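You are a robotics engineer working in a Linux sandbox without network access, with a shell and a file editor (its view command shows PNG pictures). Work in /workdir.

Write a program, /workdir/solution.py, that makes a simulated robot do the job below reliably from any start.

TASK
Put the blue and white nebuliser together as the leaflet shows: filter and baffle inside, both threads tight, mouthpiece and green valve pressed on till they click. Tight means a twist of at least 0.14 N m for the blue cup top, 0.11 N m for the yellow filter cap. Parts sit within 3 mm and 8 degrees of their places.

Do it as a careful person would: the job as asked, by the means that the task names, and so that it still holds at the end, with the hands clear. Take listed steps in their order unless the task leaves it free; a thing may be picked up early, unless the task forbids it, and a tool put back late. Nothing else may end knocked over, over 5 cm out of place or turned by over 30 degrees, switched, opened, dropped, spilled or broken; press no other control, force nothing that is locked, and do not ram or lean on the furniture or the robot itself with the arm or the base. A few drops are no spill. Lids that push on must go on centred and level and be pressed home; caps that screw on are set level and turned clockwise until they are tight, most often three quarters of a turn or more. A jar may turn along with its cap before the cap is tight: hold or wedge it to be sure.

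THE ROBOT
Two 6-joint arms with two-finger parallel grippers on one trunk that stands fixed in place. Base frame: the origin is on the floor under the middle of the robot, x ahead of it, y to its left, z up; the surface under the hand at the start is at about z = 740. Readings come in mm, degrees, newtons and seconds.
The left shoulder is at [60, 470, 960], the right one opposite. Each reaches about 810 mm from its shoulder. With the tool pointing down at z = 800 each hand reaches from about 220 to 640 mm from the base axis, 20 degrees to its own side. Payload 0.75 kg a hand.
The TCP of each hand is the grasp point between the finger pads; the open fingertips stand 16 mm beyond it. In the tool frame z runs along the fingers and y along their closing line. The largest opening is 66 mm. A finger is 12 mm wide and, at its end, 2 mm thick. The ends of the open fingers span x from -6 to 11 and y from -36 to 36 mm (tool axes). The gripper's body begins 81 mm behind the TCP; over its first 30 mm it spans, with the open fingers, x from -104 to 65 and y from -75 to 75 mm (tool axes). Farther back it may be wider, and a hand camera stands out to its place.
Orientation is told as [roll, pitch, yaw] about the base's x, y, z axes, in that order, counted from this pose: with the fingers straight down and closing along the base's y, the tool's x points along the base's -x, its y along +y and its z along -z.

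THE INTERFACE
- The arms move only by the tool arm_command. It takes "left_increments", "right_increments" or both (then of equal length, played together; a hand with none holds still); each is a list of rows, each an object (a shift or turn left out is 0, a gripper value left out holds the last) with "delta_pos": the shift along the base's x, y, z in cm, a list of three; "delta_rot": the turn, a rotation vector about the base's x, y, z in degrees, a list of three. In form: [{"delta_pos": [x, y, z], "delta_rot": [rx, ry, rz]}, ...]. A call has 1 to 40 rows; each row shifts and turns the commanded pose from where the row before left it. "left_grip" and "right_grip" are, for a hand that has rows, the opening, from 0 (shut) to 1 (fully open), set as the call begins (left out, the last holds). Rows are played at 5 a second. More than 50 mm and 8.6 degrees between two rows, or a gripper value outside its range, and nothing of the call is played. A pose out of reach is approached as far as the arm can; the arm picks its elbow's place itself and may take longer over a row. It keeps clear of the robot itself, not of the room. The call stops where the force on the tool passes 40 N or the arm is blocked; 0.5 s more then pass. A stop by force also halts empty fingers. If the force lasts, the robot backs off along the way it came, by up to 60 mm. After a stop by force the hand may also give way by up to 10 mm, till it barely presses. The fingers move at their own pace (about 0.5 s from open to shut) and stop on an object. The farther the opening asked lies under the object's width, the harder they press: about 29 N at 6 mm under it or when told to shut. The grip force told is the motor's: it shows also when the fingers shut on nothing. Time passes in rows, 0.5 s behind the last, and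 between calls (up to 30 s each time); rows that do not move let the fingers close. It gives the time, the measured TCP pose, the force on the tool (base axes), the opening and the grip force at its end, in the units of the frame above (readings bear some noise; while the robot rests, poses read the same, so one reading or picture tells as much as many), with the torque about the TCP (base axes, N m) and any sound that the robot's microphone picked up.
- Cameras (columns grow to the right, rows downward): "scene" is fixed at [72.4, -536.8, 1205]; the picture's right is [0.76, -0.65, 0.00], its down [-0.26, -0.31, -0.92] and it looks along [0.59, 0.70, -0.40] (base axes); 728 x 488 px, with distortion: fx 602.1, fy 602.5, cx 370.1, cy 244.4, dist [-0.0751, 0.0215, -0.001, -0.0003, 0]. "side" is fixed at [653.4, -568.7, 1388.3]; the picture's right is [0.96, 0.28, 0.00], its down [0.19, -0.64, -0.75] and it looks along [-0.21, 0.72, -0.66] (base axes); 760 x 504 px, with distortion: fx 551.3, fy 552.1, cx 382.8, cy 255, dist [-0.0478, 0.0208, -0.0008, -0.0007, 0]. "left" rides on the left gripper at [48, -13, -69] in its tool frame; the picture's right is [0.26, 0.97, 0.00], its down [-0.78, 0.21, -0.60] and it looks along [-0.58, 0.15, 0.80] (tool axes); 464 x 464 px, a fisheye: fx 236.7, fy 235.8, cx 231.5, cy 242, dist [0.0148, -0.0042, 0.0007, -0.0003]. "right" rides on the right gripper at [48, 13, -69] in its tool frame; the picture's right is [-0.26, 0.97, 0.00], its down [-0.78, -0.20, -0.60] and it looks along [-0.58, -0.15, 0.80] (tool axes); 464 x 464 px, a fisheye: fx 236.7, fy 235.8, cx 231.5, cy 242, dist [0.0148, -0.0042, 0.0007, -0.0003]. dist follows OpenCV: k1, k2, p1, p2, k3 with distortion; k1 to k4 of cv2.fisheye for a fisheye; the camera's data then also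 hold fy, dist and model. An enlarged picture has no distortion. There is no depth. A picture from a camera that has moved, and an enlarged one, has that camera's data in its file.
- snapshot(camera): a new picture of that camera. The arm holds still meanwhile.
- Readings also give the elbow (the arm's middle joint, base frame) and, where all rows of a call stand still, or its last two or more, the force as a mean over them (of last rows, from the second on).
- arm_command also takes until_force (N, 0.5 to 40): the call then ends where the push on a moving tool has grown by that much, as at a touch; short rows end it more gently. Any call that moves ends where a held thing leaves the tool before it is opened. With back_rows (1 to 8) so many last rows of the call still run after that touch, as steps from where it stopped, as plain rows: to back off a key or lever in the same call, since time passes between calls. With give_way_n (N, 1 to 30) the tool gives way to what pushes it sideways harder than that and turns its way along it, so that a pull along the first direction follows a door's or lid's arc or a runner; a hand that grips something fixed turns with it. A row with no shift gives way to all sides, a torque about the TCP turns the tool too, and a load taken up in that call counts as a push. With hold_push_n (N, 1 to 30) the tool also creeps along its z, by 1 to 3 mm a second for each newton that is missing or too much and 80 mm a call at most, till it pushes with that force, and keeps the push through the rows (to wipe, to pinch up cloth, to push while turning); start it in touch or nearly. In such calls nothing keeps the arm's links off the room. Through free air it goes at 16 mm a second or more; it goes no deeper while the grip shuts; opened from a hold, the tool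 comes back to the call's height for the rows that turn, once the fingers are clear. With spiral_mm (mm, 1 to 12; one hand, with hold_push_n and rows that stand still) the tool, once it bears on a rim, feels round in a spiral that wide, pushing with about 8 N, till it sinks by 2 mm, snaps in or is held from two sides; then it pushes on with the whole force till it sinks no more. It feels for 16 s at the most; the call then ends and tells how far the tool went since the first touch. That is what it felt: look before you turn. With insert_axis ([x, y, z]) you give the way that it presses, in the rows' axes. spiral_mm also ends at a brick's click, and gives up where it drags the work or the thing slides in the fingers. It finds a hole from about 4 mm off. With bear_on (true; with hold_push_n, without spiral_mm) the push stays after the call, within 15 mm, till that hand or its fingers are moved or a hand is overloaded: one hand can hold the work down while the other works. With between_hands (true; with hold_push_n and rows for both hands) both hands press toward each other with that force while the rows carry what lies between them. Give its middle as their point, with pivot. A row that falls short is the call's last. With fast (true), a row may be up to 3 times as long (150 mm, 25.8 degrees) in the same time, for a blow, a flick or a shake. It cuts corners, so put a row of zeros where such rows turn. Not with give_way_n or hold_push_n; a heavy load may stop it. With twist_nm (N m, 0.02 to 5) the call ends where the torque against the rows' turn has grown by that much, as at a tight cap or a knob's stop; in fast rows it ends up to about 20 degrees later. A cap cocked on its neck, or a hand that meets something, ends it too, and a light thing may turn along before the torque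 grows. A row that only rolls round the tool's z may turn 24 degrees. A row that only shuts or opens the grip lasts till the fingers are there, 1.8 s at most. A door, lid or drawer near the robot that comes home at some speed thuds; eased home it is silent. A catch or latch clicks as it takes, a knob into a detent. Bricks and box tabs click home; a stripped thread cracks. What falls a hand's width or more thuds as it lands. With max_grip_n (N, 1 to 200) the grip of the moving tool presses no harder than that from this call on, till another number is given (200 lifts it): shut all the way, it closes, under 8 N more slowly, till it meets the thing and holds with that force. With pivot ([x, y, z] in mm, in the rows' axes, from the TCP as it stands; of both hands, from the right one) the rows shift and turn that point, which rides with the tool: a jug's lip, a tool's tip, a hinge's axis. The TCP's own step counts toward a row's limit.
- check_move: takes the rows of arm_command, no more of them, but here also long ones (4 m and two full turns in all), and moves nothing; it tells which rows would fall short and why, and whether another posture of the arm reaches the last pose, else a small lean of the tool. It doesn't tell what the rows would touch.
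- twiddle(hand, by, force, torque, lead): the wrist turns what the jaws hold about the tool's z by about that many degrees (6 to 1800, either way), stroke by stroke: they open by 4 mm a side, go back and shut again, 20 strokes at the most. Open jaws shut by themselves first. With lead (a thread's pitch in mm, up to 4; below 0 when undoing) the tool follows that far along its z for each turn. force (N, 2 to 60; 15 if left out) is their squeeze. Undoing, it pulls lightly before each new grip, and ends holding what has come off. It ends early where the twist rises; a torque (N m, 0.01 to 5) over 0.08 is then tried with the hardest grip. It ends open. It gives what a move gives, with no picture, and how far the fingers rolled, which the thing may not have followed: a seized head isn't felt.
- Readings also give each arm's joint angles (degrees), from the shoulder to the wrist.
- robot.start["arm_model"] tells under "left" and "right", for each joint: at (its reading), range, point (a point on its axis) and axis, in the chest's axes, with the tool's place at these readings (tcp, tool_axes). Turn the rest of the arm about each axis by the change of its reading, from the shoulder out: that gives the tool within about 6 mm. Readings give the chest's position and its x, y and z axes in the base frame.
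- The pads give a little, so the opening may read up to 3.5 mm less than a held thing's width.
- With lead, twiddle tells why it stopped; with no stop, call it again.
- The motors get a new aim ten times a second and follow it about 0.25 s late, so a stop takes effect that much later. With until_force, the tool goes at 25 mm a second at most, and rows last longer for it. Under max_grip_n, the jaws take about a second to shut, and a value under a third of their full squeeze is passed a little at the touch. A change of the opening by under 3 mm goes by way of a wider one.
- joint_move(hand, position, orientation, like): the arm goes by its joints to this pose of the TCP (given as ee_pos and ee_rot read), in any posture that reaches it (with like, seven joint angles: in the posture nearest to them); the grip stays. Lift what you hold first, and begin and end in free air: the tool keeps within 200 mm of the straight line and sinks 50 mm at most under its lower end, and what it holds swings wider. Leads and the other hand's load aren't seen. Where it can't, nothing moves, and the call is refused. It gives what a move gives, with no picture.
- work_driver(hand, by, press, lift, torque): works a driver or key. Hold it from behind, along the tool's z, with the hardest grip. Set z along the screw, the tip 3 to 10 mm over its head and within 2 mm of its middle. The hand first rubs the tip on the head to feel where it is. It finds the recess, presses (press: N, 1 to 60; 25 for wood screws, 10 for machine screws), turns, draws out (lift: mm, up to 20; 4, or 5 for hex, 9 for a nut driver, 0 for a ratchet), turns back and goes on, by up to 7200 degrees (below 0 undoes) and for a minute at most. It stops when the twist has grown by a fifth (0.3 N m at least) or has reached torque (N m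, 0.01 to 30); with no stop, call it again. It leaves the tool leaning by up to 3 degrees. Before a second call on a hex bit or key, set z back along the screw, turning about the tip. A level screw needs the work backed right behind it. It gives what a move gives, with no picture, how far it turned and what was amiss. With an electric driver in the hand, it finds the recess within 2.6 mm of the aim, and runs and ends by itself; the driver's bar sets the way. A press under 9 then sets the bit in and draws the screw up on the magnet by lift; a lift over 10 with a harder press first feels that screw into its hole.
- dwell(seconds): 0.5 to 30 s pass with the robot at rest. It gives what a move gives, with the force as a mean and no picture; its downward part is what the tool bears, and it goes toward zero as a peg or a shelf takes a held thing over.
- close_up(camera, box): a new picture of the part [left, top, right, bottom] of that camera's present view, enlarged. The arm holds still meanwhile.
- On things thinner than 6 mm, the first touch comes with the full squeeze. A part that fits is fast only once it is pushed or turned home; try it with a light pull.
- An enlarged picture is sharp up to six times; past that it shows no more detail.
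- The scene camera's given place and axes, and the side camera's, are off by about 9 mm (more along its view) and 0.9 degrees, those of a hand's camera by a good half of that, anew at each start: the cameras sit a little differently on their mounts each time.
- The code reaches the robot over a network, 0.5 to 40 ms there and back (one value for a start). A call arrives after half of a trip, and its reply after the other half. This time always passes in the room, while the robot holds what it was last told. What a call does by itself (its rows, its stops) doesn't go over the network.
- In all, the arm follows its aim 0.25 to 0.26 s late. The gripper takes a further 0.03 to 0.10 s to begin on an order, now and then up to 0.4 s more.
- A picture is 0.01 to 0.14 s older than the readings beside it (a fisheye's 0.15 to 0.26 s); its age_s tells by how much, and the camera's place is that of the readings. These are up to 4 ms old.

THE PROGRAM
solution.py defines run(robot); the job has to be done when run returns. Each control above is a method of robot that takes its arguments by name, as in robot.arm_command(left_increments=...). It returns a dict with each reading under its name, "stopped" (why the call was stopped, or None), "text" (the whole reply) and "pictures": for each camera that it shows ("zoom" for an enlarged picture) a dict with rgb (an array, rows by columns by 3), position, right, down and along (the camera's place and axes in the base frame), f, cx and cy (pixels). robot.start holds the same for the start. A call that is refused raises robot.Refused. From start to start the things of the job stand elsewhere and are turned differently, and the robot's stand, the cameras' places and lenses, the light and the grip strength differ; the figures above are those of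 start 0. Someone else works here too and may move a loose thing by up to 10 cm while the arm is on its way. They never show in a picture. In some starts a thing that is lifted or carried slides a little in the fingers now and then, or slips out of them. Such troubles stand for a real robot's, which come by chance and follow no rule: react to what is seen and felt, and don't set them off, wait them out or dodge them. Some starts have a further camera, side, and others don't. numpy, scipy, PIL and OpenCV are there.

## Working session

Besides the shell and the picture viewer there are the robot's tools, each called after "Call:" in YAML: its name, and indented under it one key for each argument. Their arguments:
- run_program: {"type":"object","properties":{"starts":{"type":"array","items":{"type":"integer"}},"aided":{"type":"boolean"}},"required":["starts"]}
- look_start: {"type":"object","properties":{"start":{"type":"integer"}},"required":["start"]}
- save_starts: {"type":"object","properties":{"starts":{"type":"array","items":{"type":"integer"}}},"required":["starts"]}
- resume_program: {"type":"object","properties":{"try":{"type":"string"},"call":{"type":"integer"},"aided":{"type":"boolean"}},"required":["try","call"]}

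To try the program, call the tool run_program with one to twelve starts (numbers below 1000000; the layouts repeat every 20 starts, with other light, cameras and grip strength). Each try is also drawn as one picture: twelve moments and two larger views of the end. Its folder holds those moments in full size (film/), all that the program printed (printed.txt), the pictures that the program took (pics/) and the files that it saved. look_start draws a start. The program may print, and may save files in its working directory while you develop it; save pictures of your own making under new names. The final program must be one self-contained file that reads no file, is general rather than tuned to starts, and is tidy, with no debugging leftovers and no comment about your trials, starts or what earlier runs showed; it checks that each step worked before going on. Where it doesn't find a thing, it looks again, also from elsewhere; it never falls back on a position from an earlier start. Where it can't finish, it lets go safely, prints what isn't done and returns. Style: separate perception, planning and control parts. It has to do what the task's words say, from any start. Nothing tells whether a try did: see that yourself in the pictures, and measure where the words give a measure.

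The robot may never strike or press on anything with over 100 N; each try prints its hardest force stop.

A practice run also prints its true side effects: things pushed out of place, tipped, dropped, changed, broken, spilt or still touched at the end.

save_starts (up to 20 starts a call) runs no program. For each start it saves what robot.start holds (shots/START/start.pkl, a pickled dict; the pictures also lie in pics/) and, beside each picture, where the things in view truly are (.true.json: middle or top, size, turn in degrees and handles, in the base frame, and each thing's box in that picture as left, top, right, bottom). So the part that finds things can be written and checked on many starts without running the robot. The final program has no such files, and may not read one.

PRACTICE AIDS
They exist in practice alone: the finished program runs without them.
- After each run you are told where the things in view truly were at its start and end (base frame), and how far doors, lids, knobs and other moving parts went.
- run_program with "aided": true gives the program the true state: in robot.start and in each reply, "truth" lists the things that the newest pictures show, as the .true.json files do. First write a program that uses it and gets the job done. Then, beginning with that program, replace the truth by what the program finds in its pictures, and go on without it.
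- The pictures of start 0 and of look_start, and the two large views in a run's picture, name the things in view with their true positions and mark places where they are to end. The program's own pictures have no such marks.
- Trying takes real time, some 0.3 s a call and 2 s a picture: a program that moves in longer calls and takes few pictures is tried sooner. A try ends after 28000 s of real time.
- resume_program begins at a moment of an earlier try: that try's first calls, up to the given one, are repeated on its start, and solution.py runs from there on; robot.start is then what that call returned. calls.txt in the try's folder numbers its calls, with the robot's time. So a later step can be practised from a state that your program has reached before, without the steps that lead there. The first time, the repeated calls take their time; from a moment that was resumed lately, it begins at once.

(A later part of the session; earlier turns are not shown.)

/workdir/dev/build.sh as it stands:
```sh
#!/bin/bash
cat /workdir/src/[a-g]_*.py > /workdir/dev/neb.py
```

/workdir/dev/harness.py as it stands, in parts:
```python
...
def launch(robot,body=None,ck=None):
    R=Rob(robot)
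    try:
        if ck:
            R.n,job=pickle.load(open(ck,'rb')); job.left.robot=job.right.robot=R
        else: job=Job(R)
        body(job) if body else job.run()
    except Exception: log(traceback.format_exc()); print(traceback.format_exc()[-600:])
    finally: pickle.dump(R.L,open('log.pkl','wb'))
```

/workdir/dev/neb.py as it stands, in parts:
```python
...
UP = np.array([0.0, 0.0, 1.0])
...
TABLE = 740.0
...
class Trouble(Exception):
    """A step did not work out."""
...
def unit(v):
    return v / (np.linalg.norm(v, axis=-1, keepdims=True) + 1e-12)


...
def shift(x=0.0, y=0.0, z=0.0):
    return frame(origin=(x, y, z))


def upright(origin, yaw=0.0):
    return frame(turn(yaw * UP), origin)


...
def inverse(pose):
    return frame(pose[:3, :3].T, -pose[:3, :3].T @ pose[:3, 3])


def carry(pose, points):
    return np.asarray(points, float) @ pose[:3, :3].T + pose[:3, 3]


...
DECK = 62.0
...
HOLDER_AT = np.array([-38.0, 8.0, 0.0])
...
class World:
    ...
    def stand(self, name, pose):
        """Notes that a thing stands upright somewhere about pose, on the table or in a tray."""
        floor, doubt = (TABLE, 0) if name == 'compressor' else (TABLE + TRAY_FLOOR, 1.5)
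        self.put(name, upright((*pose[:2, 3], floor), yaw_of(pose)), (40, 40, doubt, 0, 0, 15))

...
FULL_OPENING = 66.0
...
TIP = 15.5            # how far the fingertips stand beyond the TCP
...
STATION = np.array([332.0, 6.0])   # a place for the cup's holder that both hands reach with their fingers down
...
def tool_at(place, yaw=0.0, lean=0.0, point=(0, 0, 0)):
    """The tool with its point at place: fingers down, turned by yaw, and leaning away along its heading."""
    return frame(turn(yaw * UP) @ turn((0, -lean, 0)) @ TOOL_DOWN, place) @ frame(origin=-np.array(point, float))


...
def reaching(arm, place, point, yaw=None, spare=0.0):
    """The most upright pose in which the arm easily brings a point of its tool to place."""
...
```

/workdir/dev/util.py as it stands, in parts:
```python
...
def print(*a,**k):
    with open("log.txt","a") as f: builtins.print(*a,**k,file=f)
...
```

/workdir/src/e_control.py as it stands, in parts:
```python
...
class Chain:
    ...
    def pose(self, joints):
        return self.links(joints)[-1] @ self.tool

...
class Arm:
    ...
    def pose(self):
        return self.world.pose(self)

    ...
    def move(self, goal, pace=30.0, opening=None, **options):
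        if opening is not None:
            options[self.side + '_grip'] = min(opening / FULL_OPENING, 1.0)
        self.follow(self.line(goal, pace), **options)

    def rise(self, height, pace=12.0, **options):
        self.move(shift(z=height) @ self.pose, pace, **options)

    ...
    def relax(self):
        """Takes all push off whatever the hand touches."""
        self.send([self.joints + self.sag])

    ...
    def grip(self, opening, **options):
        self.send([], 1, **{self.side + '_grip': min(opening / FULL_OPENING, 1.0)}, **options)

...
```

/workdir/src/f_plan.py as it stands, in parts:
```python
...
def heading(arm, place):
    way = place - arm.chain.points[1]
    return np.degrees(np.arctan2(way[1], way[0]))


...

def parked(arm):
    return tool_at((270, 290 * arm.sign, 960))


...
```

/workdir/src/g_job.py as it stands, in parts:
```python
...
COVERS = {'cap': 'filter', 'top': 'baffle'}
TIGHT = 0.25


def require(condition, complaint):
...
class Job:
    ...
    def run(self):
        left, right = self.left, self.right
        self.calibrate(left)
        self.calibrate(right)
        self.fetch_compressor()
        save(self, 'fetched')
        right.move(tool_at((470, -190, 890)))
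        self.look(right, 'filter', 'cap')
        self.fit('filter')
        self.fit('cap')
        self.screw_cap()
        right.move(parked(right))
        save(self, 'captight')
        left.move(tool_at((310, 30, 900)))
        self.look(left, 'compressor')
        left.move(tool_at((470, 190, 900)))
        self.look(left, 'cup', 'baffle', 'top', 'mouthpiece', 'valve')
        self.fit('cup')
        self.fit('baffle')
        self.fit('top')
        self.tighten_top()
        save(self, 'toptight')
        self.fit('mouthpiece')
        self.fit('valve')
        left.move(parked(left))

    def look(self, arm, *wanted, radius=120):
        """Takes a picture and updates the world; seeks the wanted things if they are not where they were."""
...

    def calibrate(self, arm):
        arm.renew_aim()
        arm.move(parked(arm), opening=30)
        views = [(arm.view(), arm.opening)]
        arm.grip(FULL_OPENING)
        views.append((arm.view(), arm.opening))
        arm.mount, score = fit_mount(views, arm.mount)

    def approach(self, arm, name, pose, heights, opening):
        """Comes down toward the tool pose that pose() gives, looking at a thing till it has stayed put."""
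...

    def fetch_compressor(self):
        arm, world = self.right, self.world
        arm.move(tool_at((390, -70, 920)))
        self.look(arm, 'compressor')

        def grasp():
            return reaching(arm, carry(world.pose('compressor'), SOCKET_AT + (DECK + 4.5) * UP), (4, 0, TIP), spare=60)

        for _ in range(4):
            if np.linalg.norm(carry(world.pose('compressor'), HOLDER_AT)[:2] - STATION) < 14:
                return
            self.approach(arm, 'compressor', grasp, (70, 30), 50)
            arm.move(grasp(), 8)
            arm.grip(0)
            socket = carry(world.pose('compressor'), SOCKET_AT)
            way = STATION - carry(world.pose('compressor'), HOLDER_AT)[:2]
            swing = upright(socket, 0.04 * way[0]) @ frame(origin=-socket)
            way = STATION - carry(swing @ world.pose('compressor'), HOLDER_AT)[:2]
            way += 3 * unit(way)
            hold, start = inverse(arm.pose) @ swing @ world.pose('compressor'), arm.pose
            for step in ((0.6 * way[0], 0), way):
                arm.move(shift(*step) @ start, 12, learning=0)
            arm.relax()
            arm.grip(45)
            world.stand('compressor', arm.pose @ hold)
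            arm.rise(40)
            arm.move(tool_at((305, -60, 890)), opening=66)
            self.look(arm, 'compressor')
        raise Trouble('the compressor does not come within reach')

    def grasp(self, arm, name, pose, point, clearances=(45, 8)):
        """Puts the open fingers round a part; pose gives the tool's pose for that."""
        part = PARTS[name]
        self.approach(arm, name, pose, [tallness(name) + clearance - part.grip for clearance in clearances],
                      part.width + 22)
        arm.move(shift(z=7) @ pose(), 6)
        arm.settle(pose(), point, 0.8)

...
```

```bash
cd /workdir; cat src/b_shapes.py; cat src/c_vision.py
```

```text
# ======================================================================================================
# Perception: the shapes of things
# ======================================================================================================

# How a thing differs from what lies behind it, as (brighter, redder than blue, greener).
CONTRAST = {'any': (0, 0, 0), 'white': (1, -0.2, 0), 'dark': (-1, 0, 0), 'blue': (0, -1, 0),
            'yellow': (0, 0.7, 0.7), 'orange': (0, 1, -0.3), 'green': (0, 0, 1), 'clear': (0.2, -0.8, 1)}

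# The columns of a table of edge points.
POINT, TANGENT, NORMAL, KEY, LENGTH = slice(0, 3), slice(3, 6), slice(6, 9), slice(9, 12), 12


def contrast(colour):
    return unit(np.array(CONTRAST[colour], float))


def edge_table(points, tangent, normal, key, length):
    edges = np.empty((len(points), 13))
    edges[:, POINT], edges[:, TANGENT], edges[:, NORMAL] = points, tangent, normal
    edges[:, KEY], edges[:, LENGTH] = key, length
    return edges


def perimeter(core, radius):
    """Samples round a rectangle with rounded corners: centre, outward way, straight length and arc."""
    count = int(np.clip(0.9 * radius, 7, 16))
    corners = np.array([(1, 1), (-1, 1), (-1, -1), (1, -1), (1, 1)]) * core
    rows = []
    for quarter, (here, following) in enumerate(zip(corners, corners[1:])):
        for angle in (quarter + (np.arange(count) + 0.5) / count) * np.pi / 2:
            rows.append([*here, 0, np.cos(angle), np.sin(angle), 0, 0, np.pi / 2 / count])
        length, angle = np.linalg.norm(following - here), (quarter + 1) * np.pi / 2
        steps = int(np.ceil(length / 4))
        for step in range(steps):
            centre = here + (step + 0.5) / steps * (following - here)
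            rows.append([*centre, 0, np.cos(angle), np.sin(angle), 0, length / steps, 0])
    rows = np.array(rows)
    return rows[:, :3], rows[:, 3:6], rows[:, 6], rows[:, 7]


class Lathe:
    """A profile of (radius, height, sharpness of the crease) swept round an axis or a rectangular core."""

    def __init__(self, profile, colour, at=(0, 0, 0), core=(0, 0)):
        self.r, self.z, self.crease = np.array(profile, float).T
        self.at, self.core, self.key = np.array(at, float), np.array(core, float), contrast(colour)
        self.normal = unit(np.c_[np.diff(self.z), -np.diff(self.r)])
        self.centre, self.out, self.straight, self.arc = perimeter(self.core, self.r.max())
        self.hulls = [np.r_[self.ring(i), self.ring(i + 1)] for i in np.flatnonzero(self.normal[:, 0] > 0.01)]
        self.bottom = self.z.min() - 0.5
        section = np.zeros((int(10 * np.ptp(self.z)) + 12, int(10 * self.r.max()) + 8), np.uint8)
        corners = np.c_[np.where(self.r > 0, 10 * self.r, -5), 10 * (self.z - self.bottom)]
        cv2.fillPoly(section, [np.round(corners).astype(np.int32)], 1)
        self.section = cv2.erode(section, np.ones((5, 5), np.uint8))

    def ring(self, i):
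        return self.at + self.centre + self.r[i] * self.out + self.z[i] * UP

    def contains(self, points):
        points = points - self.at
        beyond = np.maximum(np.abs(points[..., :2]) - self.core, 0)
        row = np.clip(10 * (points[..., 2] - self.bottom), 0, self.section.shape[0] - 1)
        column = np.minimum(10 * np.hypot(beyond[..., 0], beyond[..., 1]), self.section.shape[1] - 1)
        return self.section[row.astype(int), column.astype(int)] > 0

    def edges(self, eye):
        return [*self.rims(eye - self.at), *self.flanks(eye - self.at)]

    def rims(self, eye):
        reach = ((eye - self.centre) * self.out).sum(1)
        facing = [nr * (reach - self.r[i]) + nz * (eye[2] - self.z[i]) > 0
                  for i, (nr, nz) in enumerate(self.normal)]
        for i in range(1, len(self.r) - 1):
            below, above = self.normal[i - 1], self.normal[i]
            convex = below[0] * above[1] > below[1] * above[0]
            normal = (below + above)[0] * self.out + (below + above)[1] * UP
            length = self.straight + self.r[i] * self.arc
            for chosen, key, weight in (((facing[i - 1] != facing[i]) & convex, self.key, 1),
                                        (facing[i - 1] & facing[i], 0, self.crease[i])):
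                if weight and chosen.any():
                    yield edge_table(self.ring(i), np.cross(UP, self.out), normal, key, weight * length)[chosen]

    def flanks(self, eye):
        for signs in [(1, 1), (1, -1), (-1, 1), (-1, -1)] if self.core.any() else [(0, 0)]:
            axis = np.r_[self.core * signs, 0]
            x, y, height = eye - axis
            for i in np.flatnonzero(self.normal[:, 0] > 0.05):
                nr, nz = self.normal[i]
                cosine = (self.r[i] - nz * (height - self.z[i]) / nr) / (np.hypot(x, y) + 1e-9)
                if abs(cosine) >= 1:
                    continue
                dr, dz = self.r[i + 1] - self.r[i], self.z[i + 1] - self.z[i]
                count = int(np.ceil(np.hypot(dr, dz) / 1.5))
                share = (np.arange(count) + 0.5) / count
                for angle in np.arctan2(y, x) + np.arccos(cosine) * np.array([1, -1]):
                    out = np.array([np.cos(angle), np.sin(angle), 0])
                    if (out[:2] * signs >= 0).all():
                        points = np.outer(self.r[i] + share * dr, out) + np.outer(self.z[i] + share * dz, UP)
                        yield edge_table(self.at + axis + points, unit(dr * out + dz * UP), nr * out + nz * UP,
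                                         self.key, np.hypot(dr, dz) / count)


class Border:
    """A closed line where a colour ends: inside it (side 1), outside it (side -1) or, on a wall, below it."""
    hulls = ()

    def __init__(self, radius, at, colour, side=1, core=(0, 0), wall=False):
        centre, out, straight, arc = perimeter(np.array(core, float), radius)
        self.facing = out if wall else UP
        self.table = edge_table(centre + radius * out + at, np.cross(UP, out), UP if wall else side * out,
                                contrast(colour), straight + radius * arc)

    def contains(self, points):
        return False

    def edges(self, eye):
        return [self.table[(unit(eye - self.table[:, POINT]) * self.facing).sum(1) > 0.2]]


class Block:
    """The convex hull of some corners; keep picks the points of its outline that are real edges."""

    def __init__(self, corners, colour, keep=None):
        self.corners, self.key, self.keep = np.array(corners, float), contrast(colour), keep
        hull = ConvexHull(self.corners)
        self.planes = hull.equations
        self.sides = [(*(set(hull.simplices[f]) & set(hull.simplices[g])), f, g)
                      for f, neighbours in enumerate(hull.neighbors) for g in neighbours if f < g]
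        self.hulls = [np.concatenate([np.linspace(*self.corners[[a, b]], 5) for a, b, _, _ in self.sides])]

    def contains(self, points):
        return (points @ self.planes[:, :3].T + self.planes[:, 3]).max(-1) < -0.25

    def edges(self, eye):
        facing = self.planes[:, :3] @ eye + self.planes[:, 3] > 0
        tables = []
        for a, b, f, g in self.sides:
            if facing[f] != facing[g]:
                along = self.corners[b] - self.corners[a]
                count = int(np.ceil(np.linalg.norm(along)))
                points = self.corners[a] + np.outer((np.arange(count) + 0.5) / count, along)
                table = edge_table(points, unit(along), self.planes[f, :3] + self.planes[g, :3], self.key,
                                   np.linalg.norm(along) / count)
                tables.append(table[self.keep(points)] if self.keep else table)
        return tables


class Shape:
    """Pieces that make up one rigid thing, with the origin in the middle of its foot."""

    def __init__(self, *pieces):
        self.pieces = pieces
        self.hulls = [hull for piece in pieces for hull in piece.hulls]
        size = np.linalg.norm(np.ptp(np.concatenate(self.hulls), axis=0)) if self.hulls else 1.0
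        self.depths = 0.6 * 1.15 ** np.arange(np.log(size / 0.6) / np.log(1.15))

    def hit(self, origins, ways, pieces):
        points = origins[:, None] + ways[:, None] * self.depths[:, None]
        inside = np.zeros(points.shape[:2], bool)
        for piece in pieces:
            inside |= piece.contains(points)
        return inside.any(1)

    def edges(self, eye):
        """The edges that show from eye. One with the thing itself behind it has no known contrast."""
        tables = [np.zeros((0, 13))]
        for piece in self.pieces:
            edges = np.concatenate([tables[0], *piece.edges(eye)])
            edges = edges[~self.hit(edges[:, POINT], unit(eye - edges[:, POINT]), self.pieces)]
            sight = unit(edges[:, POINT] - eye)
            edges[:, NORMAL] = unit(edges[:, NORMAL] - sight * (edges[:, NORMAL] * sight).sum(1, keepdims=True))
            alike = [other for other in self.pieces if other.hulls and piece.hulls and (other.key == piece.key).all()]
            inner = self.hit(edges[:, POINT] + 0.4 * edges[:, NORMAL], sight, alike) & edges[:, KEY].any(1)
            edges[inner, KEY] = 0
            edges[inner, LENGTH] *= 0.5
            tables.append(edges)
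        return np.concatenate(tables)


def spout_pieces():
    sections = [(-8, 23, 10, 9), (-22, 24, 10.3, 8), (-39, 26.5, 12.6, 6), (-47, 27.5, 12.5, 5)]
    angle = np.linspace(0, 2 * np.pi, 16, endpoint=False)
    ovals = [np.c_[wide * np.cos(angle), np.full(16, y), z + high * np.sin(angle)] for y, z, wide, high in sections]
    joins = [y for y, *_ in sections[:-1]]
    return [Block(np.r_[a, b], 'white', lambda points: abs(points[:, 1:2] - joins).min(1) > 0.1)
            for a, b in zip(ovals, ovals[1:])]


def finger_shape(side):
    """A finger in the tool's axes, with its tip on the plane y = 0."""
    tip = [(9.5, 0, 15), (-0.5, 0, 15), (9.35, 1.8, 15), (0.2, 1.8, 15),
           (19.5, 5.5, -41), (-20.7, 5.5, -41), (20.2, 26.5, -41), (1.5, 21, -41)]
    knuckle = [(x, y, z) for z, xs, ys in ((-38, (-21, 21), (5, 28)), (-55, (-26, 36), (5, 45)),
                                           (-70, (-26, 36), (5, 45))) for x in xs for y in ys]
    return Shape(Block(np.array(tip) * (1, side, 1), 'dark', lambda points: points[:, 2] > -25),
                 Block(np.array(knuckle) * (1, side, 1), 'dark', lambda points: np.zeros(len(points), bool)))


# The compressor's axes: x runs to the filter's end, y from the button's side to the back.
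DECK = 62.0
HALF_DEPTH = 57.5
SOCKET_AT = np.array([50.0, 8.0, 0.0])
HOLDER_AT = np.array([-38.0, 8.0, 0.0])
SOCKET = [(8.7, 62, 0), (11.9, 62, 0), (11.9, 71.7, 0), (10.7, 73, 0), (8.7, 73, 1), (8.7, 62, 0)]
HOUSING = [(0, 0, 0), (22.2, 0, 0), (23.4, 0.8, 0), (23.4, 13, 0), (23, 13.1, 0), (23, 60.2, 1), (21.8, 62, 0),
           (0, 62, 0)]
PROFILES = {
    'filter': ('white', [(0, 0, 0), (6.9, 0, 0), (8, 1.1, 0), (8, 22.8, 0.5), (6.9, 24, 0), (0, 24, 0)]),
    'cap': ('yellow', [(0, 23, 0), (13, 23, 0), (13, 0, 0), (15.2, 0, 0), (15.9, 0.7, 0), (15.9, 23.7, 0.5),
                       (14.1, 27, 0.5), (0, 27, 0)]),
    'cup': ('clear', [(0, 0, 0), (12.5, 0, 0), (13.4, 1, 0), (13.4, 19, 0), (20.4, 27.5, 0), (20.4, 51.8, 0.5),
                      (17.4, 51.8, 0), (17.2, 61.1, 0), (16.4, 62, 0), (15.5, 62, 0.5), (15.5, 27, 0), (0, 27, 0)]),
    'baffle': ('orange', [(0, 0, 0), (7.3, 0, 0), (7.3, 19.6, 0), (10.4, 22.1, 0), (10.4, 23.9, 0), (4.9, 28, 0),
                          (4.9, 48.7, 0.3), (4, 50, 0.3), (0, 50, 0)]),
    'top': ('blue', [(6.8, 26, 0), (18, 11, 0), (18, 0, 0), (21.4, 0, 0), (22.4, 0.8, 0), (22.4, 12.8, 0.3),
                     (20.5, 17.3, 0), (17.2, 20.5, 0), (12.4, 24.3, 0), (12.5, 28, 0.5), (9.4, 28, 0),
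                     (9.4, 38.8, 0.3), (8.4, 40, 0), (6.8, 40, 1), (6.8, 26, 0)]),
    'mouthpiece': ('white', [(0, 0, 0), (12.3, 0, 0), (13, 0.6, 0), (13, 33.5, 0.5), (7, 34, 0), (7, 41.8, 0.3),
                             (5.9, 43, 0), (0, 43, 0)]),
    'valve': ('green', [(0, 0, 0), (10.4, 0, 0), (10.9, 0.5, 0), (10.9, 14.4, 0.5), (9.5, 16, 0.5), (0, 16, 0)]),
}

# Every thing has a round piece, by which it is sought.
ROUND = {name: Shape(Lathe(profile, colour)) for name, (colour, profile) in PROFILES.items()}
SHAPES = dict(ROUND)
SHAPES['mouthpiece'] = Shape(*ROUND['mouthpiece'].pieces, *spout_pieces())
SHAPES['compressor'] = Shape(Lathe(HOUSING, 'any', core=(62, 34.5)), Lathe(SOCKET, 'blue', SOCKET_AT),
                             Border(18.3, HOLDER_AT + DECK * UP, 'blue'),
                             Border(15.6, HOLDER_AT + DECK * UP, 'blue', side=-1),
                             Border(23.4, 13.1 * UP, 'blue', core=(62, 34.5), wall=True))
ROUND['compressor'] = Shape(Lathe(SOCKET, 'blue'))
FINGERS = {side: finger_shape(side) for side in (1, -1)}


# ======================================================================================================
# Perception: outlines in pictures
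# ======================================================================================================

class View:
    """A fisheye picture from a hand camera."""

    def __init__(self, picture):
        self.rgb = picture['rgb']
        self.height, self.width = self.rgb.shape[:2]
        self.focal = np.array([picture['f'], picture['fy']])
        self.centre = np.array([picture['cx'], picture['cy']])
        self.distortion = picture['dist']
        self.per_degree = np.radians(picture['f'])
        red, green, blue = cv2.split(np.log(cv2.GaussianBlur(self.rgb.astype(np.float32), (0, 0), 0.7) + 12))
        self.tone = cv2.merge([(red + green + blue) / 3, red - blue, green - (red + blue) / 2])
        rows, columns = np.mgrid[:self.height, :self.width]
        self.free = np.zeros((self.height, self.width), bool)
        self.free[3:-3, 3:-3] = (np.hypot(columns - self.centre[0], rows - self.centre[1])
                                 < 1.05 * self.focal[0])[3:-3, 3:-3]

    def project(self, points):
        radius = np.hypot(points[..., 0], points[..., 1]) + 1e-9
        angle = np.arctan2(radius, points[..., 2])
        square, (k1, k2, k3, k4) = angle * angle, self.distortion
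        scale = angle * (1 + square * (k1 + square * (k2 + square * (k3 + square * k4)))) / radius
        return points[..., :2] * scale[..., None] * self.focal + self.centre

    def sample(self, pixels):
        return cv2.remap(self.tone, pixels.astype(np.float32), None, cv2.INTER_LINEAR,
                         borderMode=cv2.BORDER_REPLICATE)

    def within(self, pixels, mask):
        whole = np.clip(np.round(pixels), 0, (self.width - 1, self.height - 1)).astype(int)
        return mask[whole[..., 1], whole[..., 0]]

    def cover(self, shape, pose, margin=2):
        """The pixels that a shape at this pose in the camera's frame hides."""
        mask = np.zeros((self.height, self.width), np.uint8)
        for hull in shape.hulls:
            points = carry(pose, hull)
            points = points[points[:, 2] > 3]
            if len(points) > 2:
                cv2.fillConvexPoly(mask, cv2.convexHull(np.round(self.project(points)).astype(np.int32)), 1)
        return cv2.dilate(mask, cv2.getStructuringElement(cv2.MORPH_ELLIPSE, (2 * margin + 1,) * 2)) > 0


class Outline:
    """The edges of one shape, matched against the edges in one view."""

    def __init__(self, view, shape, mask, farthest=30, above=-np.inf):
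        self.view, self.shape, self.mask, self.farthest, self.above = view, shape, mask, farthest, above
        self.shown = self.score = 0.0

    def lay(self, pose):
        """Lays the shape into the picture, at a pose in the camera's frame."""
        edges = self.shape.edges(inverse(pose)[:3, 3])
        edges = edges[edges[:, POINT][:, 2] > self.above]
        pixels = self.view.project(carry(pose, edges[:, POINT]))
        whole = edges[:, LENGTH].sum()
        shown = self.view.within(pixels, self.mask)
        self.edges, self.pixels = edges[shown], pixels[shown]
        self.shown = self.edges[:, LENGTH].sum() / (whole + 1e-9)
        points = self.edges[:, POINT]
        slope = np.stack([self.view.project(carry(pose, points + step)) - self.pixels
                          for step in 0.01 * np.eye(3)], -1) / 0.01
        along = np.einsum('nij,nj->ni', slope, self.edges[:, TANGENT])
        across = unit(along[:, ::-1] * (1, -1))
        outward = np.einsum('ni,nij,nj->n', across, slope, self.edges[:, NORMAL])
        self.across = across * np.where(outward < 0, -1, 1)[:, None]
        self.length = self.edges[:, LENGTH] * np.linalg.norm(along, axis=1)
        pull = np.einsum('ni,nij->nj', self.across, slope)
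        self.jacobian = np.c_[pull, np.radians(np.cross(points, pull))]

    def search(self, reach):
        """Finds the likeliest edges of the picture, up to reach pixels across each edge point."""
        self.found = self.strength = np.zeros((len(self.edges), 1))
        if not len(self.edges):
            return
        steps = np.arange(-np.ceil(reach) - 4, np.ceil(reach) + 5)
        line = self.pixels[:, None] + self.across[:, None] * steps[:, None]
        aside = 1.5 * (self.across[:, ::-1] * (-1, 1))[:, None]
        left, middle, right = (self.view.sample(line + k * aside) for k in (-1, 0, 1))
        tone = (left + middle + right) / 3
        change = tone[:, :-2] - tone[:, 2:]
        size, keys = np.linalg.norm(change * (1, 1, 1.5), axis=2), self.edges[:, KEY]
        size = np.where(keys.any(1)[:, None], np.minimum(size, 2 * (change * keys[:, None]).sum(2)), size)
        before, here, after = size[:, :-2], size[:, 1:-1], size[:, 2:]
        peak = (here > before) & (here >= after) & self.view.within(line[:, 2:-2], self.mask)
        slant = np.linalg.norm((left - right)[:, 2:-2], axis=2)
        strength = peak * np.maximum(here - 0.8 * slant - 0.012, 0)
        place = steps[2:-2] + np.clip(0.5 * (before - after) / np.minimum(before - 2 * here + after, -1e-6), -0.5, 0.5)
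        best = np.argsort(-strength, axis=1)[:, :5]
        strength, self.found = np.take_along_axis(strength, best, 1), np.take_along_axis(place, best, 1)
        self.strength = strength / (strength + 0.06)

    def match(self, pose, blur):
        """The normal equations that draw the pose onto the found edges within about blur pixels."""
        moved = (self.across * (self.view.project(carry(pose, self.edges[:, POINT])) - self.pixels)).sum(1)
        miss = self.found - moved[:, None]
        likely = self.strength ** 2 * np.exp(-0.5 * (miss / blur) ** 2)
        total = likely.sum(1)
        self.trust = total / (total + 0.04)
        self.score = self.trust @ self.length / (self.length.sum() + 1e-9)
        weighted = self.jacobian.T * self.trust * self.length / (25 * blur ** 2)
        return weighted @ self.jacobian, weighted @ ((likely * miss).sum(1) / (total + 1e-12))


def align(outlines, place, mean, covariance):
    """Updates a Gaussian estimate so that the outlines, at the poses place(estimate), meet the picture."""
    estimate, posterior = mean.copy(), covariance
    poses = place(mean)
    links = np.zeros((len(outlines), 6, len(mean)))
    for k in np.flatnonzero(np.diag(covariance)):
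        for link, pose, other in zip(links, poses, place(mean + 0.01 * (np.arange(len(mean)) == k))):
            if not np.array_equal(pose, other):
                link[:, k] = gap(np.eye(4), inverse(pose) @ other) / 0.01
    reaches = []
    for outline, link, pose in zip(outlines, links, poses):
        outline.lay(pose)
        doubt = ((outline.jacobian @ link @ covariance @ link.T) * outline.jacobian).sum(1)
        reaches.append(np.clip(2.5 * np.sqrt(doubt.max(initial=0)), 3, outline.farthest))
    stages = 2 + int(np.log(max(reaches, default=3) / 2) / np.log(2.2))
    for stage in range(stages):
        narrowed = [min(reach, 2 * 2.2 ** (stages - 1 - stage)) for reach in reaches]
        for outline, pose, reach in zip(outlines, place(estimate), narrowed):
            outline.lay(pose)
            outline.search(reach)
        for share in (0.5, 0.42, 0.35, 0.3, 0.25, 0.2):
            information, pull = np.zeros_like(covariance), np.zeros_like(mean)
            for outline, link, pose, reach in zip(outlines, links, place(estimate), narrowed):
                matrix, vector = outline.match(pose, max(share * reach, 0.6))
                information += link.T @ matrix @ link
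                pull += link.T @ vector
            posterior = np.linalg.solve(np.eye(len(mean)) + covariance @ information, covariance)
            estimate += 1.3 * (mean + posterior @ (pull + information @ (estimate - mean)) - estimate)
    for outline, pose in zip(outlines, place(estimate)):
        outline.match(pose, 0.8)
    return estimate, (posterior + posterior.T) / 2


def edge_contrast(view, mask, edges, to_camera, offsets):
    """For each offset of the edges, how much of them shows the contrast that they should have."""
    edges = edges[edges[:, KEY].any(1)]
    edges = edges[::len(edges) // 60 + 1]
    if not len(edges):
        return np.zeros(len(offsets))
    points = offsets[:, None] + edges[:, POINT]
    inner, outer = (view.project(carry(to_camera, points + way * edges[:, NORMAL])) for way in (-2.2, 2.2))
    change = ((view.sample(inner) - view.sample(outer)) * edges[:, KEY]).sum(2)
    weight = (view.within(inner, mask) & view.within(outer, mask)) * edges[:, LENGTH]
    return (weight * change / (abs(change) + 0.15)).sum(1) / (weight.sum(1) + 0.3 * edges[:, LENGTH].sum())


def scan(view, mask, camera, shape, centre, radius, count=3):
    """The likeliest places of a round, upright shape, level with centre and within radius of it."""
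    cell, grid = 48.0, np.arange(-22.5, 24, 3)
    offsets = np.array([(x, y, 0) for x in grid for y in grid])
    spread = cell * np.arange(-np.round(radius / cell), np.round(radius / cell) + 1)
    places, scores = [np.zeros((0, 3))], [np.zeros(0)]
    for middle in (centre + (x, y, 0) for x in spread for y in spread if np.hypot(x, y) < radius + cell / 2):
        seen_at = carry(inverse(camera), middle)
        if seen_at[2] > 0.4 * np.linalg.norm(seen_at):
            places.append(middle + offsets)
            scores.append(edge_contrast(view, mask, shape.edges(camera[:3, 3] - middle), inverse(camera), places[-1]))
    places, scores, best = np.concatenate(places), np.concatenate(scores), []
    while len(best) < count and scores.max(initial=0) > max(0.08, 0.5 * best[0][0] if best else 0):
        best.append((scores.max(), places[scores.argmax()]))
        scores = scores * (np.linalg.norm(places - best[-1][1], axis=1) > 15)
    return [place for _, place in best]


def sweep(view, mask, camera, shape, pivot, anchor):
    """The likeliest upright pose of a shape whose point anchor lies at pivot."""
    def merit(pose):
        outline = Outline(view, shape, mask)
        outline.lay(inverse(camera) @ pose)
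        outline.search(5)
        outline.match(inverse(camera) @ pose, 3)
        return outline.score * np.sqrt(outline.shown)

    return max((upright(pivot, yaw) @ frame(origin=-anchor) for yaw in range(0, 360, 8)), key=merit)


def finger_poses(opening):
    return [(FINGERS[side], shift(y=side * opening / 2)) for side in (1, -1)]


def fit_mount(views, told):
    """Where a camera really sits on its hand, from (view, opening) pairs that show the fingers."""
    fingers = [(view, *finger) for view, opening in views for finger in finger_poses(opening)]
    outlines = [Outline(view, shape, view.free) for view, shape, _ in fingers]
    change, _ = align(outlines, lambda x: [inverse(told @ nudge(x)) @ pose for *_, pose in fingers],
                      np.zeros(6), np.diag(np.square([4, 4, 6, 0.4, 0.4, 0.4])))
    return told @ nudge(change), min(outline.score for outline in outlines)
```

```bash
cd /workdir
python3 - <<'E'
import re
s=open('src/g_job.py').read()
a=s.index("    def fetch_compressor(self):"); b=s.index("    def grasp(self, arm, name")
s=s[:a]+'''    def fetch_compressor(self):
        arm, world = self.left, self.world
        arm.move(tool_at((390, 70, 920)))
        self.look(arm, 'compressor')

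        def hook():
            return reaching(arm, carry(world.pose('compressor'), HOLDER_AT + (DECK - 9) * UP), (4.5, 0, TIP), spare=60)

        for _ in range(4):
            way = STATION - carry(world.pose('compressor'), HOLDER_AT)[:2]
            if np.linalg.norm(way) < 14:
                return
            self.approach(arm, 'compressor', hook, (70, 35), 50)
            arm.move(shift(z=18) @ hook(), 6, opening=4)
            arm.move(hook(), 5)
            arm.grip(HOOK)
            way = STATION - carry(world.pose('compressor'), HOLDER_AT)[:2]
            hold = inverse(arm.pose) @ world.pose('compressor')
            arm.move(shift(*(way + 4 * unit(way))) @ arm.pose, 12, learning=0)
            arm.relax()
            arm.grip(4)
            world.stand('compressor', arm.pose @ hold)
            arm.rise(40)
            arm.move(tool_at((310, 30, 900)), opening=66)
            self.look(arm, 'compressor')
        raise Trouble('the compressor does not come within reach')

'''+s[b:]
s=s.replace("TIGHT = 0.25\n","TIGHT = 0.25\nHOOK = 40\n")
open('src/g_job.py','w').write(s)
h=open('dev/harness.py').read()
h=h.replace("print(traceback.format_exc()[-600:])","print(traceback.format_exc().strip().split('\\n')[-1][:150])")
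open('dev/harness.py','w').write(h)
E
sh dev/build.sh; cat solution.py
cat > solution.py <<'E'
import sys; sys.path.insert(0,'/workdir/dev')
from harness import *
def body(job):
    job.calibrate(job.left); job.fetch_compressor()
def run(robot): launch(robot, body)
E
```

```text
import sys; sys.path.insert(0,'/workdir/dev')
from harness import *
def run(robot): launch(robot)
```

Call:
run_program:
  starts: [1,4,5]
  aided: true

```text
start 1: the program ran to its end; ended at 10 s after 10 calls; force stops 0; side effects: none; picture: runs/031_start1/film.png
truly, at the start (base frame, mm): nebuliser compressor middle [518.0, -23.0, 776.0], turned -66.0 degrees; white air filter middle [505.0, -205.0, 756.0], turned -90.0 degrees; medicine cup middle [584.0, 144.0, 775.0], turned -90.0 degrees; orange baffle middle [502.0, 144.0, 769.0], turned -90.0 degrees; yellow filter cap middle [585.0, -205.0, 757.0], turned -90.0 degrees; blue cup top middle [502.0, 237.0, 764.0], turned -90.0 degrees; white mouthpiece middle [579.0, 237.0, 765.0], turned -90.0 degrees; green valve cap middle [544.0, 192.0, 752.0], turned -90.0 degrees; air filter tray middle [545.0, -205.0, 746.0], turned -90.0 degrees; nebuliser parts tray middle [544.0, 192.0, 748.0], turned -90.0 degrees
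truly, at the end (base frame, mm): nebuliser compressor middle [518.0, -23.0, 776.0], turned -66.0 degrees; white air filter middle [505.0, -205.0, 756.0], turned -90.0 degrees; medicine cup middle [584.0, 144.0, 775.0], turned -90.0 degrees; orange baffle middle [502.0, 144.0, 769.0], turned -90.0 degrees; yellow filter cap middle [585.0, -205.0, 757.0], turned -90.0 degrees; blue cup top middle [502.0, 237.0, 764.0], turned -90.0 degrees; white mouthpiece middle [579.0, 237.0, 765.0], turned -90.0 degrees; green valve cap middle [544.0, 192.0, 752.0], turned -90.0 degrees; nebuliser parts tray middle [544.0, 192.0, 748.0], turned -90.0 degrees; air filter tray middle [545.0, -205.0, 746.0], turned -90.0 degrees; nebuliser leaflet middle [801.0, 97.0, 873.0], turned -92.0 degrees
KeyError: 'compressor'

start 4: the program ran to its end; ended at 10 s after 10 calls; force stops 0; side effects: none; picture: runs/031_start4/film.png
truly, at the start (base frame, mm): nebuliser compressor middle [529.0, -17.0, 776.0], turned -104.0 degrees; white air filter middle [505.0, -205.0, 756.0], turned -90.0 degrees; medicine cup middle [585.0, 147.0, 775.0], turned -90.0 degrees; orange baffle middle [503.0, 147.0, 769.0], turned -90.0 degrees; yellow filter cap middle [585.0, -205.0, 757.0], turned -90.0 degrees; blue cup top middle [503.0, 240.0, 764.0], turned -90.0 degrees; white mouthpiece middle [580.0, 240.0, 765.0], turned -90.0 degrees; green valve cap middle [545.0, 195.0, 752.0], turned -90.0 degrees; air filter tray middle [545.0, -205.0, 746.0], turned -90.0 degrees
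truly, at the end (base frame, mm): nebuliser compressor middle [529.0, -17.0, 776.0], turned -104.0 degrees; white air filter middle [505.0, -205.0, 756.0], turned -90.0 degrees; medicine cup middle [585.0, 147.0, 775.0], turned -90.0 degrees; orange baffle middle [503.0, 147.0, 769.0], turned -90.0 degrees; yellow filter cap middle [585.0, -205.0, 757.0], turned -90.0 degrees; blue cup top middle [503.0, 240.0, 764.0], turned -90.0 degrees; white mouthpiece middle [580.0, 240.0, 765.0], turned -90.0 degrees; green valve cap middle [545.0, 195.0, 752.0], turned -90.0 degrees; nebuliser parts tray middle [545.0, 195.0, 748.0], turned -90.0 degrees; air filter tray middle [545.0, -205.0, 746.0], turned -90.0 degrees; nebuliser leaflet middle [828.0, 0.0, 873.0], turned -85.0 degrees
KeyError: 'compressor'

start 5: the program ran to its end; ended at 10 s after 10 calls; force stops 0; side effects: none; picture: runs/031_start5/film.png
truly, at the start (base frame, mm): nebuliser compressor middle [535.0, -30.0, 776.0], turned -107.0 degrees; white air filter middle [505.0, -205.0, 756.0], turned -90.0 degrees; medicine cup middle [585.0, 147.0, 775.0], turned -90.0 degrees; orange baffle middle [503.0, 147.0, 769.0], turned -90.0 degrees; yellow filter cap middle [585.0, -205.0, 757.0], turned -90.0 degrees; blue cup top middle [503.0, 240.0, 764.0], turned -90.0 degrees; white mouthpiece middle [580.0, 240.0, 765.0], turned -90.0 degrees; green valve cap middle [545.0, 195.0, 752.0], turned -90.0 degrees; nebuliser parts tray middle [545.0, 195.0, 748.0], turned -90.0 degrees; air filter tray middle [545.0, -205.0, 746.0], turned -90.0 degrees
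truly, at the end (base frame, mm): nebuliser compressor middle [535.0, -30.0, 776.0], turned -107.0 degrees; white air filter middle [505.0, -205.0, 756.0], turned -90.0 degrees; medicine cup middle [585.0, 147.0, 775.0], turned -90.0 degrees; orange baffle middle [503.0, 147.0, 769.0], turned -90.0 degrees; yellow filter cap middle [585.0, -205.0, 757.0], turned -90.0 degrees; blue cup top middle [503.0, 240.0, 764.0], turned -90.0 degrees; white mouthpiece middle [580.0, 240.0, 765.0], turned -90.0 degrees; green valve cap middle [545.0, 195.0, 752.0], turned -90.0 degrees; nebuliser parts tray middle [545.0, 195.0, 748.0], turned -90.0 degrees; air filter tray middle [545.0, -205.0, 746.0], turned -90.0 degrees
KeyError: 'compressor'
```

View /workdir/runs/031_start4/ov/010.jpg

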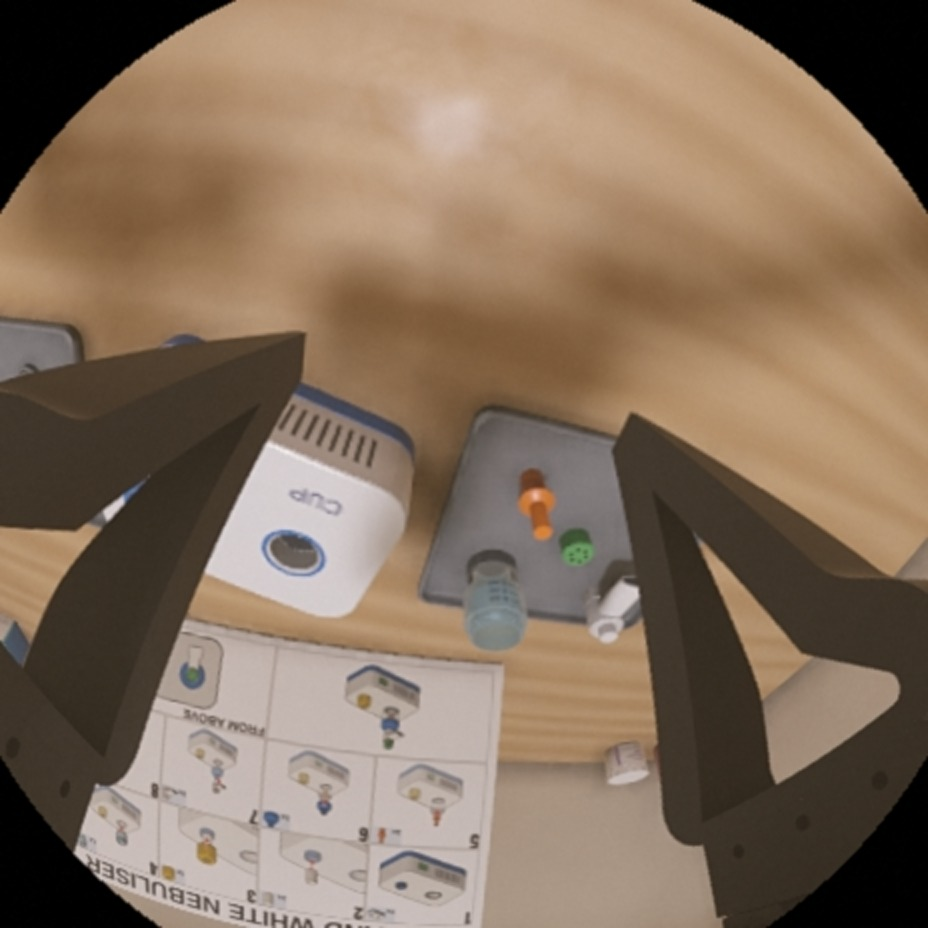

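```bash
cd /workdir; python3 - <<'E'
s=open('src/g_job.py').read()
s=s.replace("""        arm.move(tool_at((390, 70, 920)))
        self.look(arm, 'compressor')

        def hook""","""        self.find(arm, 'compressor')

        def hook""")
s=s.replace("""    def calibrate(self, arm):""",'''    def find(self, arm, name):
        """Looks for a loose thing from one viewpoint after the other."""
        last = [self.world.pose(name)[:2, 3]] if name in self.world.parent else []
        for pose in viewpoints(arm, name, last):
            arm.move(pose, opening=FULL_OPENING)
            if name in self.look(arm, name, radius=260):
                return
        raise Trouble(f'the {name} is nowhere to be seen')

    def calibrate(self, arm):''')
s=s.replace("""        right.move(tool_at((470, -190, 890)))
        self.look(right, 'filter', 'cap')
""","""        self.find(right, 'filter')
        self.find(right, 'cap')
""")
s=s.replace("""        self.fetch_compressor()
        save""","""        self.fetch_compressor()
        left.move(parked(left))
        save""")
open('src/g_job.py','w').write(s)
s=open('src/f_plan.py').read()
s=s.replace("""def parked(arm):""",'''def viewpoints(arm, name, likely):
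    """Poses from which a hand's camera sees, between its fingers, the likely spots and then all its side."""
    near, far = 0 if name == 'compressor' else 200, 200 if name == 'compressor' else 0
    spots = [(x, y * arm.sign) for y in (near, far, 350) for x in (540, 400, 270)]
    for spot in [*likely, *spots]:
        bearing = heading(arm, np.r_[spot, TABLE])
        for yaw in (0.5 * bearing, 0.5 * bearing + 35 * arm.sign):
            yield tool_at(carry(upright((*spot, 915), yaw), (-np.clip(spot[0] - 400, 20, 150), 0, 0)), yaw)


def parked(arm):''')
open('src/f_plan.py','w').write(s)
E
sh dev/build.sh
```

```text
(no output)
```

Call:
run_program:
  starts: [1,4,5]
  aided: true

```text
start 1: the program ran to its end; ended at 111 s after 74 calls; force stops 0; side effects: none; picture: runs/032_start1/film.png
truly, at the start (base frame, mm): nebuliser compressor middle [518.0, -23.0, 776.0], turned -66.0 degrees; white air filter middle [505.0, -205.0, 756.0], turned -90.0 degrees; medicine cup middle [584.0, 144.0, 775.0], turned -90.0 degrees; orange baffle middle [502.0, 144.0, 769.0], turned -90.0 degrees; yellow filter cap middle [585.0, -205.0, 757.0], turned -90.0 degrees; blue cup top middle [502.0, 237.0, 764.0], turned -90.0 degrees; white mouthpiece middle [579.0, 237.0, 765.0], turned -90.0 degrees; green valve cap middle [544.0, 192.0, 752.0], turned -90.0 degrees; air filter tray middle [545.0, -205.0, 746.0], turned -90.0 degrees; nebuliser parts tray middle [544.0, 192.0, 748.0], turned -90.0 degrees
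truly, at the end (base frame, mm): nebuliser compressor middle [363.0, -15.0, 776.0], turned -62.0 degrees; white air filter middle [505.0, -205.0, 756.0], turned -90.0 degrees; medicine cup middle [584.0, 144.0, 775.0], turned -90.0 degrees; orange baffle middle [502.0, 144.0, 769.0], turned -90.0 degrees; yellow filter cap middle [585.0, -205.0, 757.0], turned -90.0 degrees; blue cup top middle [502.0, 237.0, 764.0], turned -90.0 degrees; white mouthpiece middle [579.0, 237.0, 765.0], turned -90.0 degrees; green valve cap middle [544.0, 192.0, 752.0], turned -90.0 degrees; nebuliser parts tray middle [544.0, 192.0, 748.0], turned -90.0 degrees; air filter tray middle [545.0, -205.0, 746.0], turned -90.0 degrees
neb.Trouble: the compressor does not come within reach

start 4: the program ran to its end; ended at 113 s after 74 calls; force stops 0; side effects: none; picture: runs/032_start4/film.png
truly, at the start (base frame, mm): nebuliser compressor middle [529.0, -17.0, 776.0], turned -104.0 degrees; white air filter middle [505.0, -205.0, 756.0], turned -90.0 degrees; medicine cup middle [585.0, 147.0, 775.0], turned -90.0 degrees; orange baffle middle [503.0, 147.0, 769.0], turned -90.0 degrees; yellow filter cap middle [585.0, -205.0, 757.0], turned -90.0 degrees; blue cup top middle [503.0, 240.0, 764.0], turned -90.0 degrees; white mouthpiece middle [580.0, 240.0, 765.0], turned -90.0 degrees; green valve cap middle [545.0, 195.0, 752.0], turned -90.0 degrees; air filter tray middle [545.0, -205.0, 746.0], turned -90.0 degrees
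truly, at the end (base frame, mm): nebuliser compressor middle [336.0, -19.0, 776.0], turned -100.0 degrees; white air filter middle [505.0, -205.0, 756.0], turned -90.0 degrees; medicine cup middle [585.0, 147.0, 775.0], turned -90.0 degrees; orange baffle middle [503.0, 147.0, 769.0], turned -90.0 degrees; yellow filter cap middle [585.0, -205.0, 757.0], turned -90.0 degrees; blue cup top middle [503.0, 240.0, 764.0], turned -90.0 degrees; white mouthpiece middle [580.0, 240.0, 765.0], turned -90.0 degrees; green valve cap middle [545.0, 195.0, 752.0], turned -90.0 degrees; nebuliser parts tray middle [545.0, 195.0, 748.0], turned -90.0 degrees; air filter tray middle [545.0, -205.0, 746.0], turned -90.0 degrees
neb.Trouble: the compressor does not come within reach

start 5: the program ran to its end; ended at 113 s after 74 calls; force stops 0; side effects: none; picture: runs/032_start5/film.png
truly, at the start (base frame, mm): nebuliser compressor middle [535.0, -30.0, 776.0], turned -107.0 degrees; white air filter middle [505.0, -205.0, 756.0], turned -90.0 degrees; medicine cup middle [585.0, 147.0, 775.0], turned -90.0 degrees; orange baffle middle [503.0, 147.0, 769.0], turned -90.0 degrees; yellow filter cap middle [585.0, -205.0, 757.0], turned -90.0 degrees; blue cup top middle [503.0, 240.0, 764.0], turned -90.0 degrees; white mouthpiece middle [580.0, 240.0, 765.0], turned -90.0 degrees; green valve cap middle [545.0, 195.0, 752.0], turned -90.0 degrees; nebuliser parts tray middle [545.0, 195.0, 748.0], turned -90.0 degrees; air filter tray middle [545.0, -205.0, 746.0], turned -90.0 degrees
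truly, at the end (base frame, mm): nebuliser compressor middle [334.0, -15.0, 776.0], turned -95.0 degrees; white air filter middle [505.0, -205.0, 756.0], turned -90.0 degrees; medicine cup middle [585.0, 147.0, 775.0], turned -90.0 degrees; orange baffle middle [503.0, 147.0, 769.0], turned -90.0 degrees; yellow filter cap middle [585.0, -205.0, 757.0], turned -90.0 degrees; blue cup top middle [503.0, 240.0, 764.0], turned -90.0 degrees; white mouthpiece middle [580.0, 240.0, 765.0], turned -90.0 degrees; green valve cap middle [545.0, 195.0, 752.0], turned -90.0 degrees; nebuliser parts tray middle [545.0, 195.0, 748.0], turned -90.0 degrees; air filter tray middle [545.0, -205.0, 746.0], turned -90.0 degrees
neb.Trouble: the compressor does not come within reach
```

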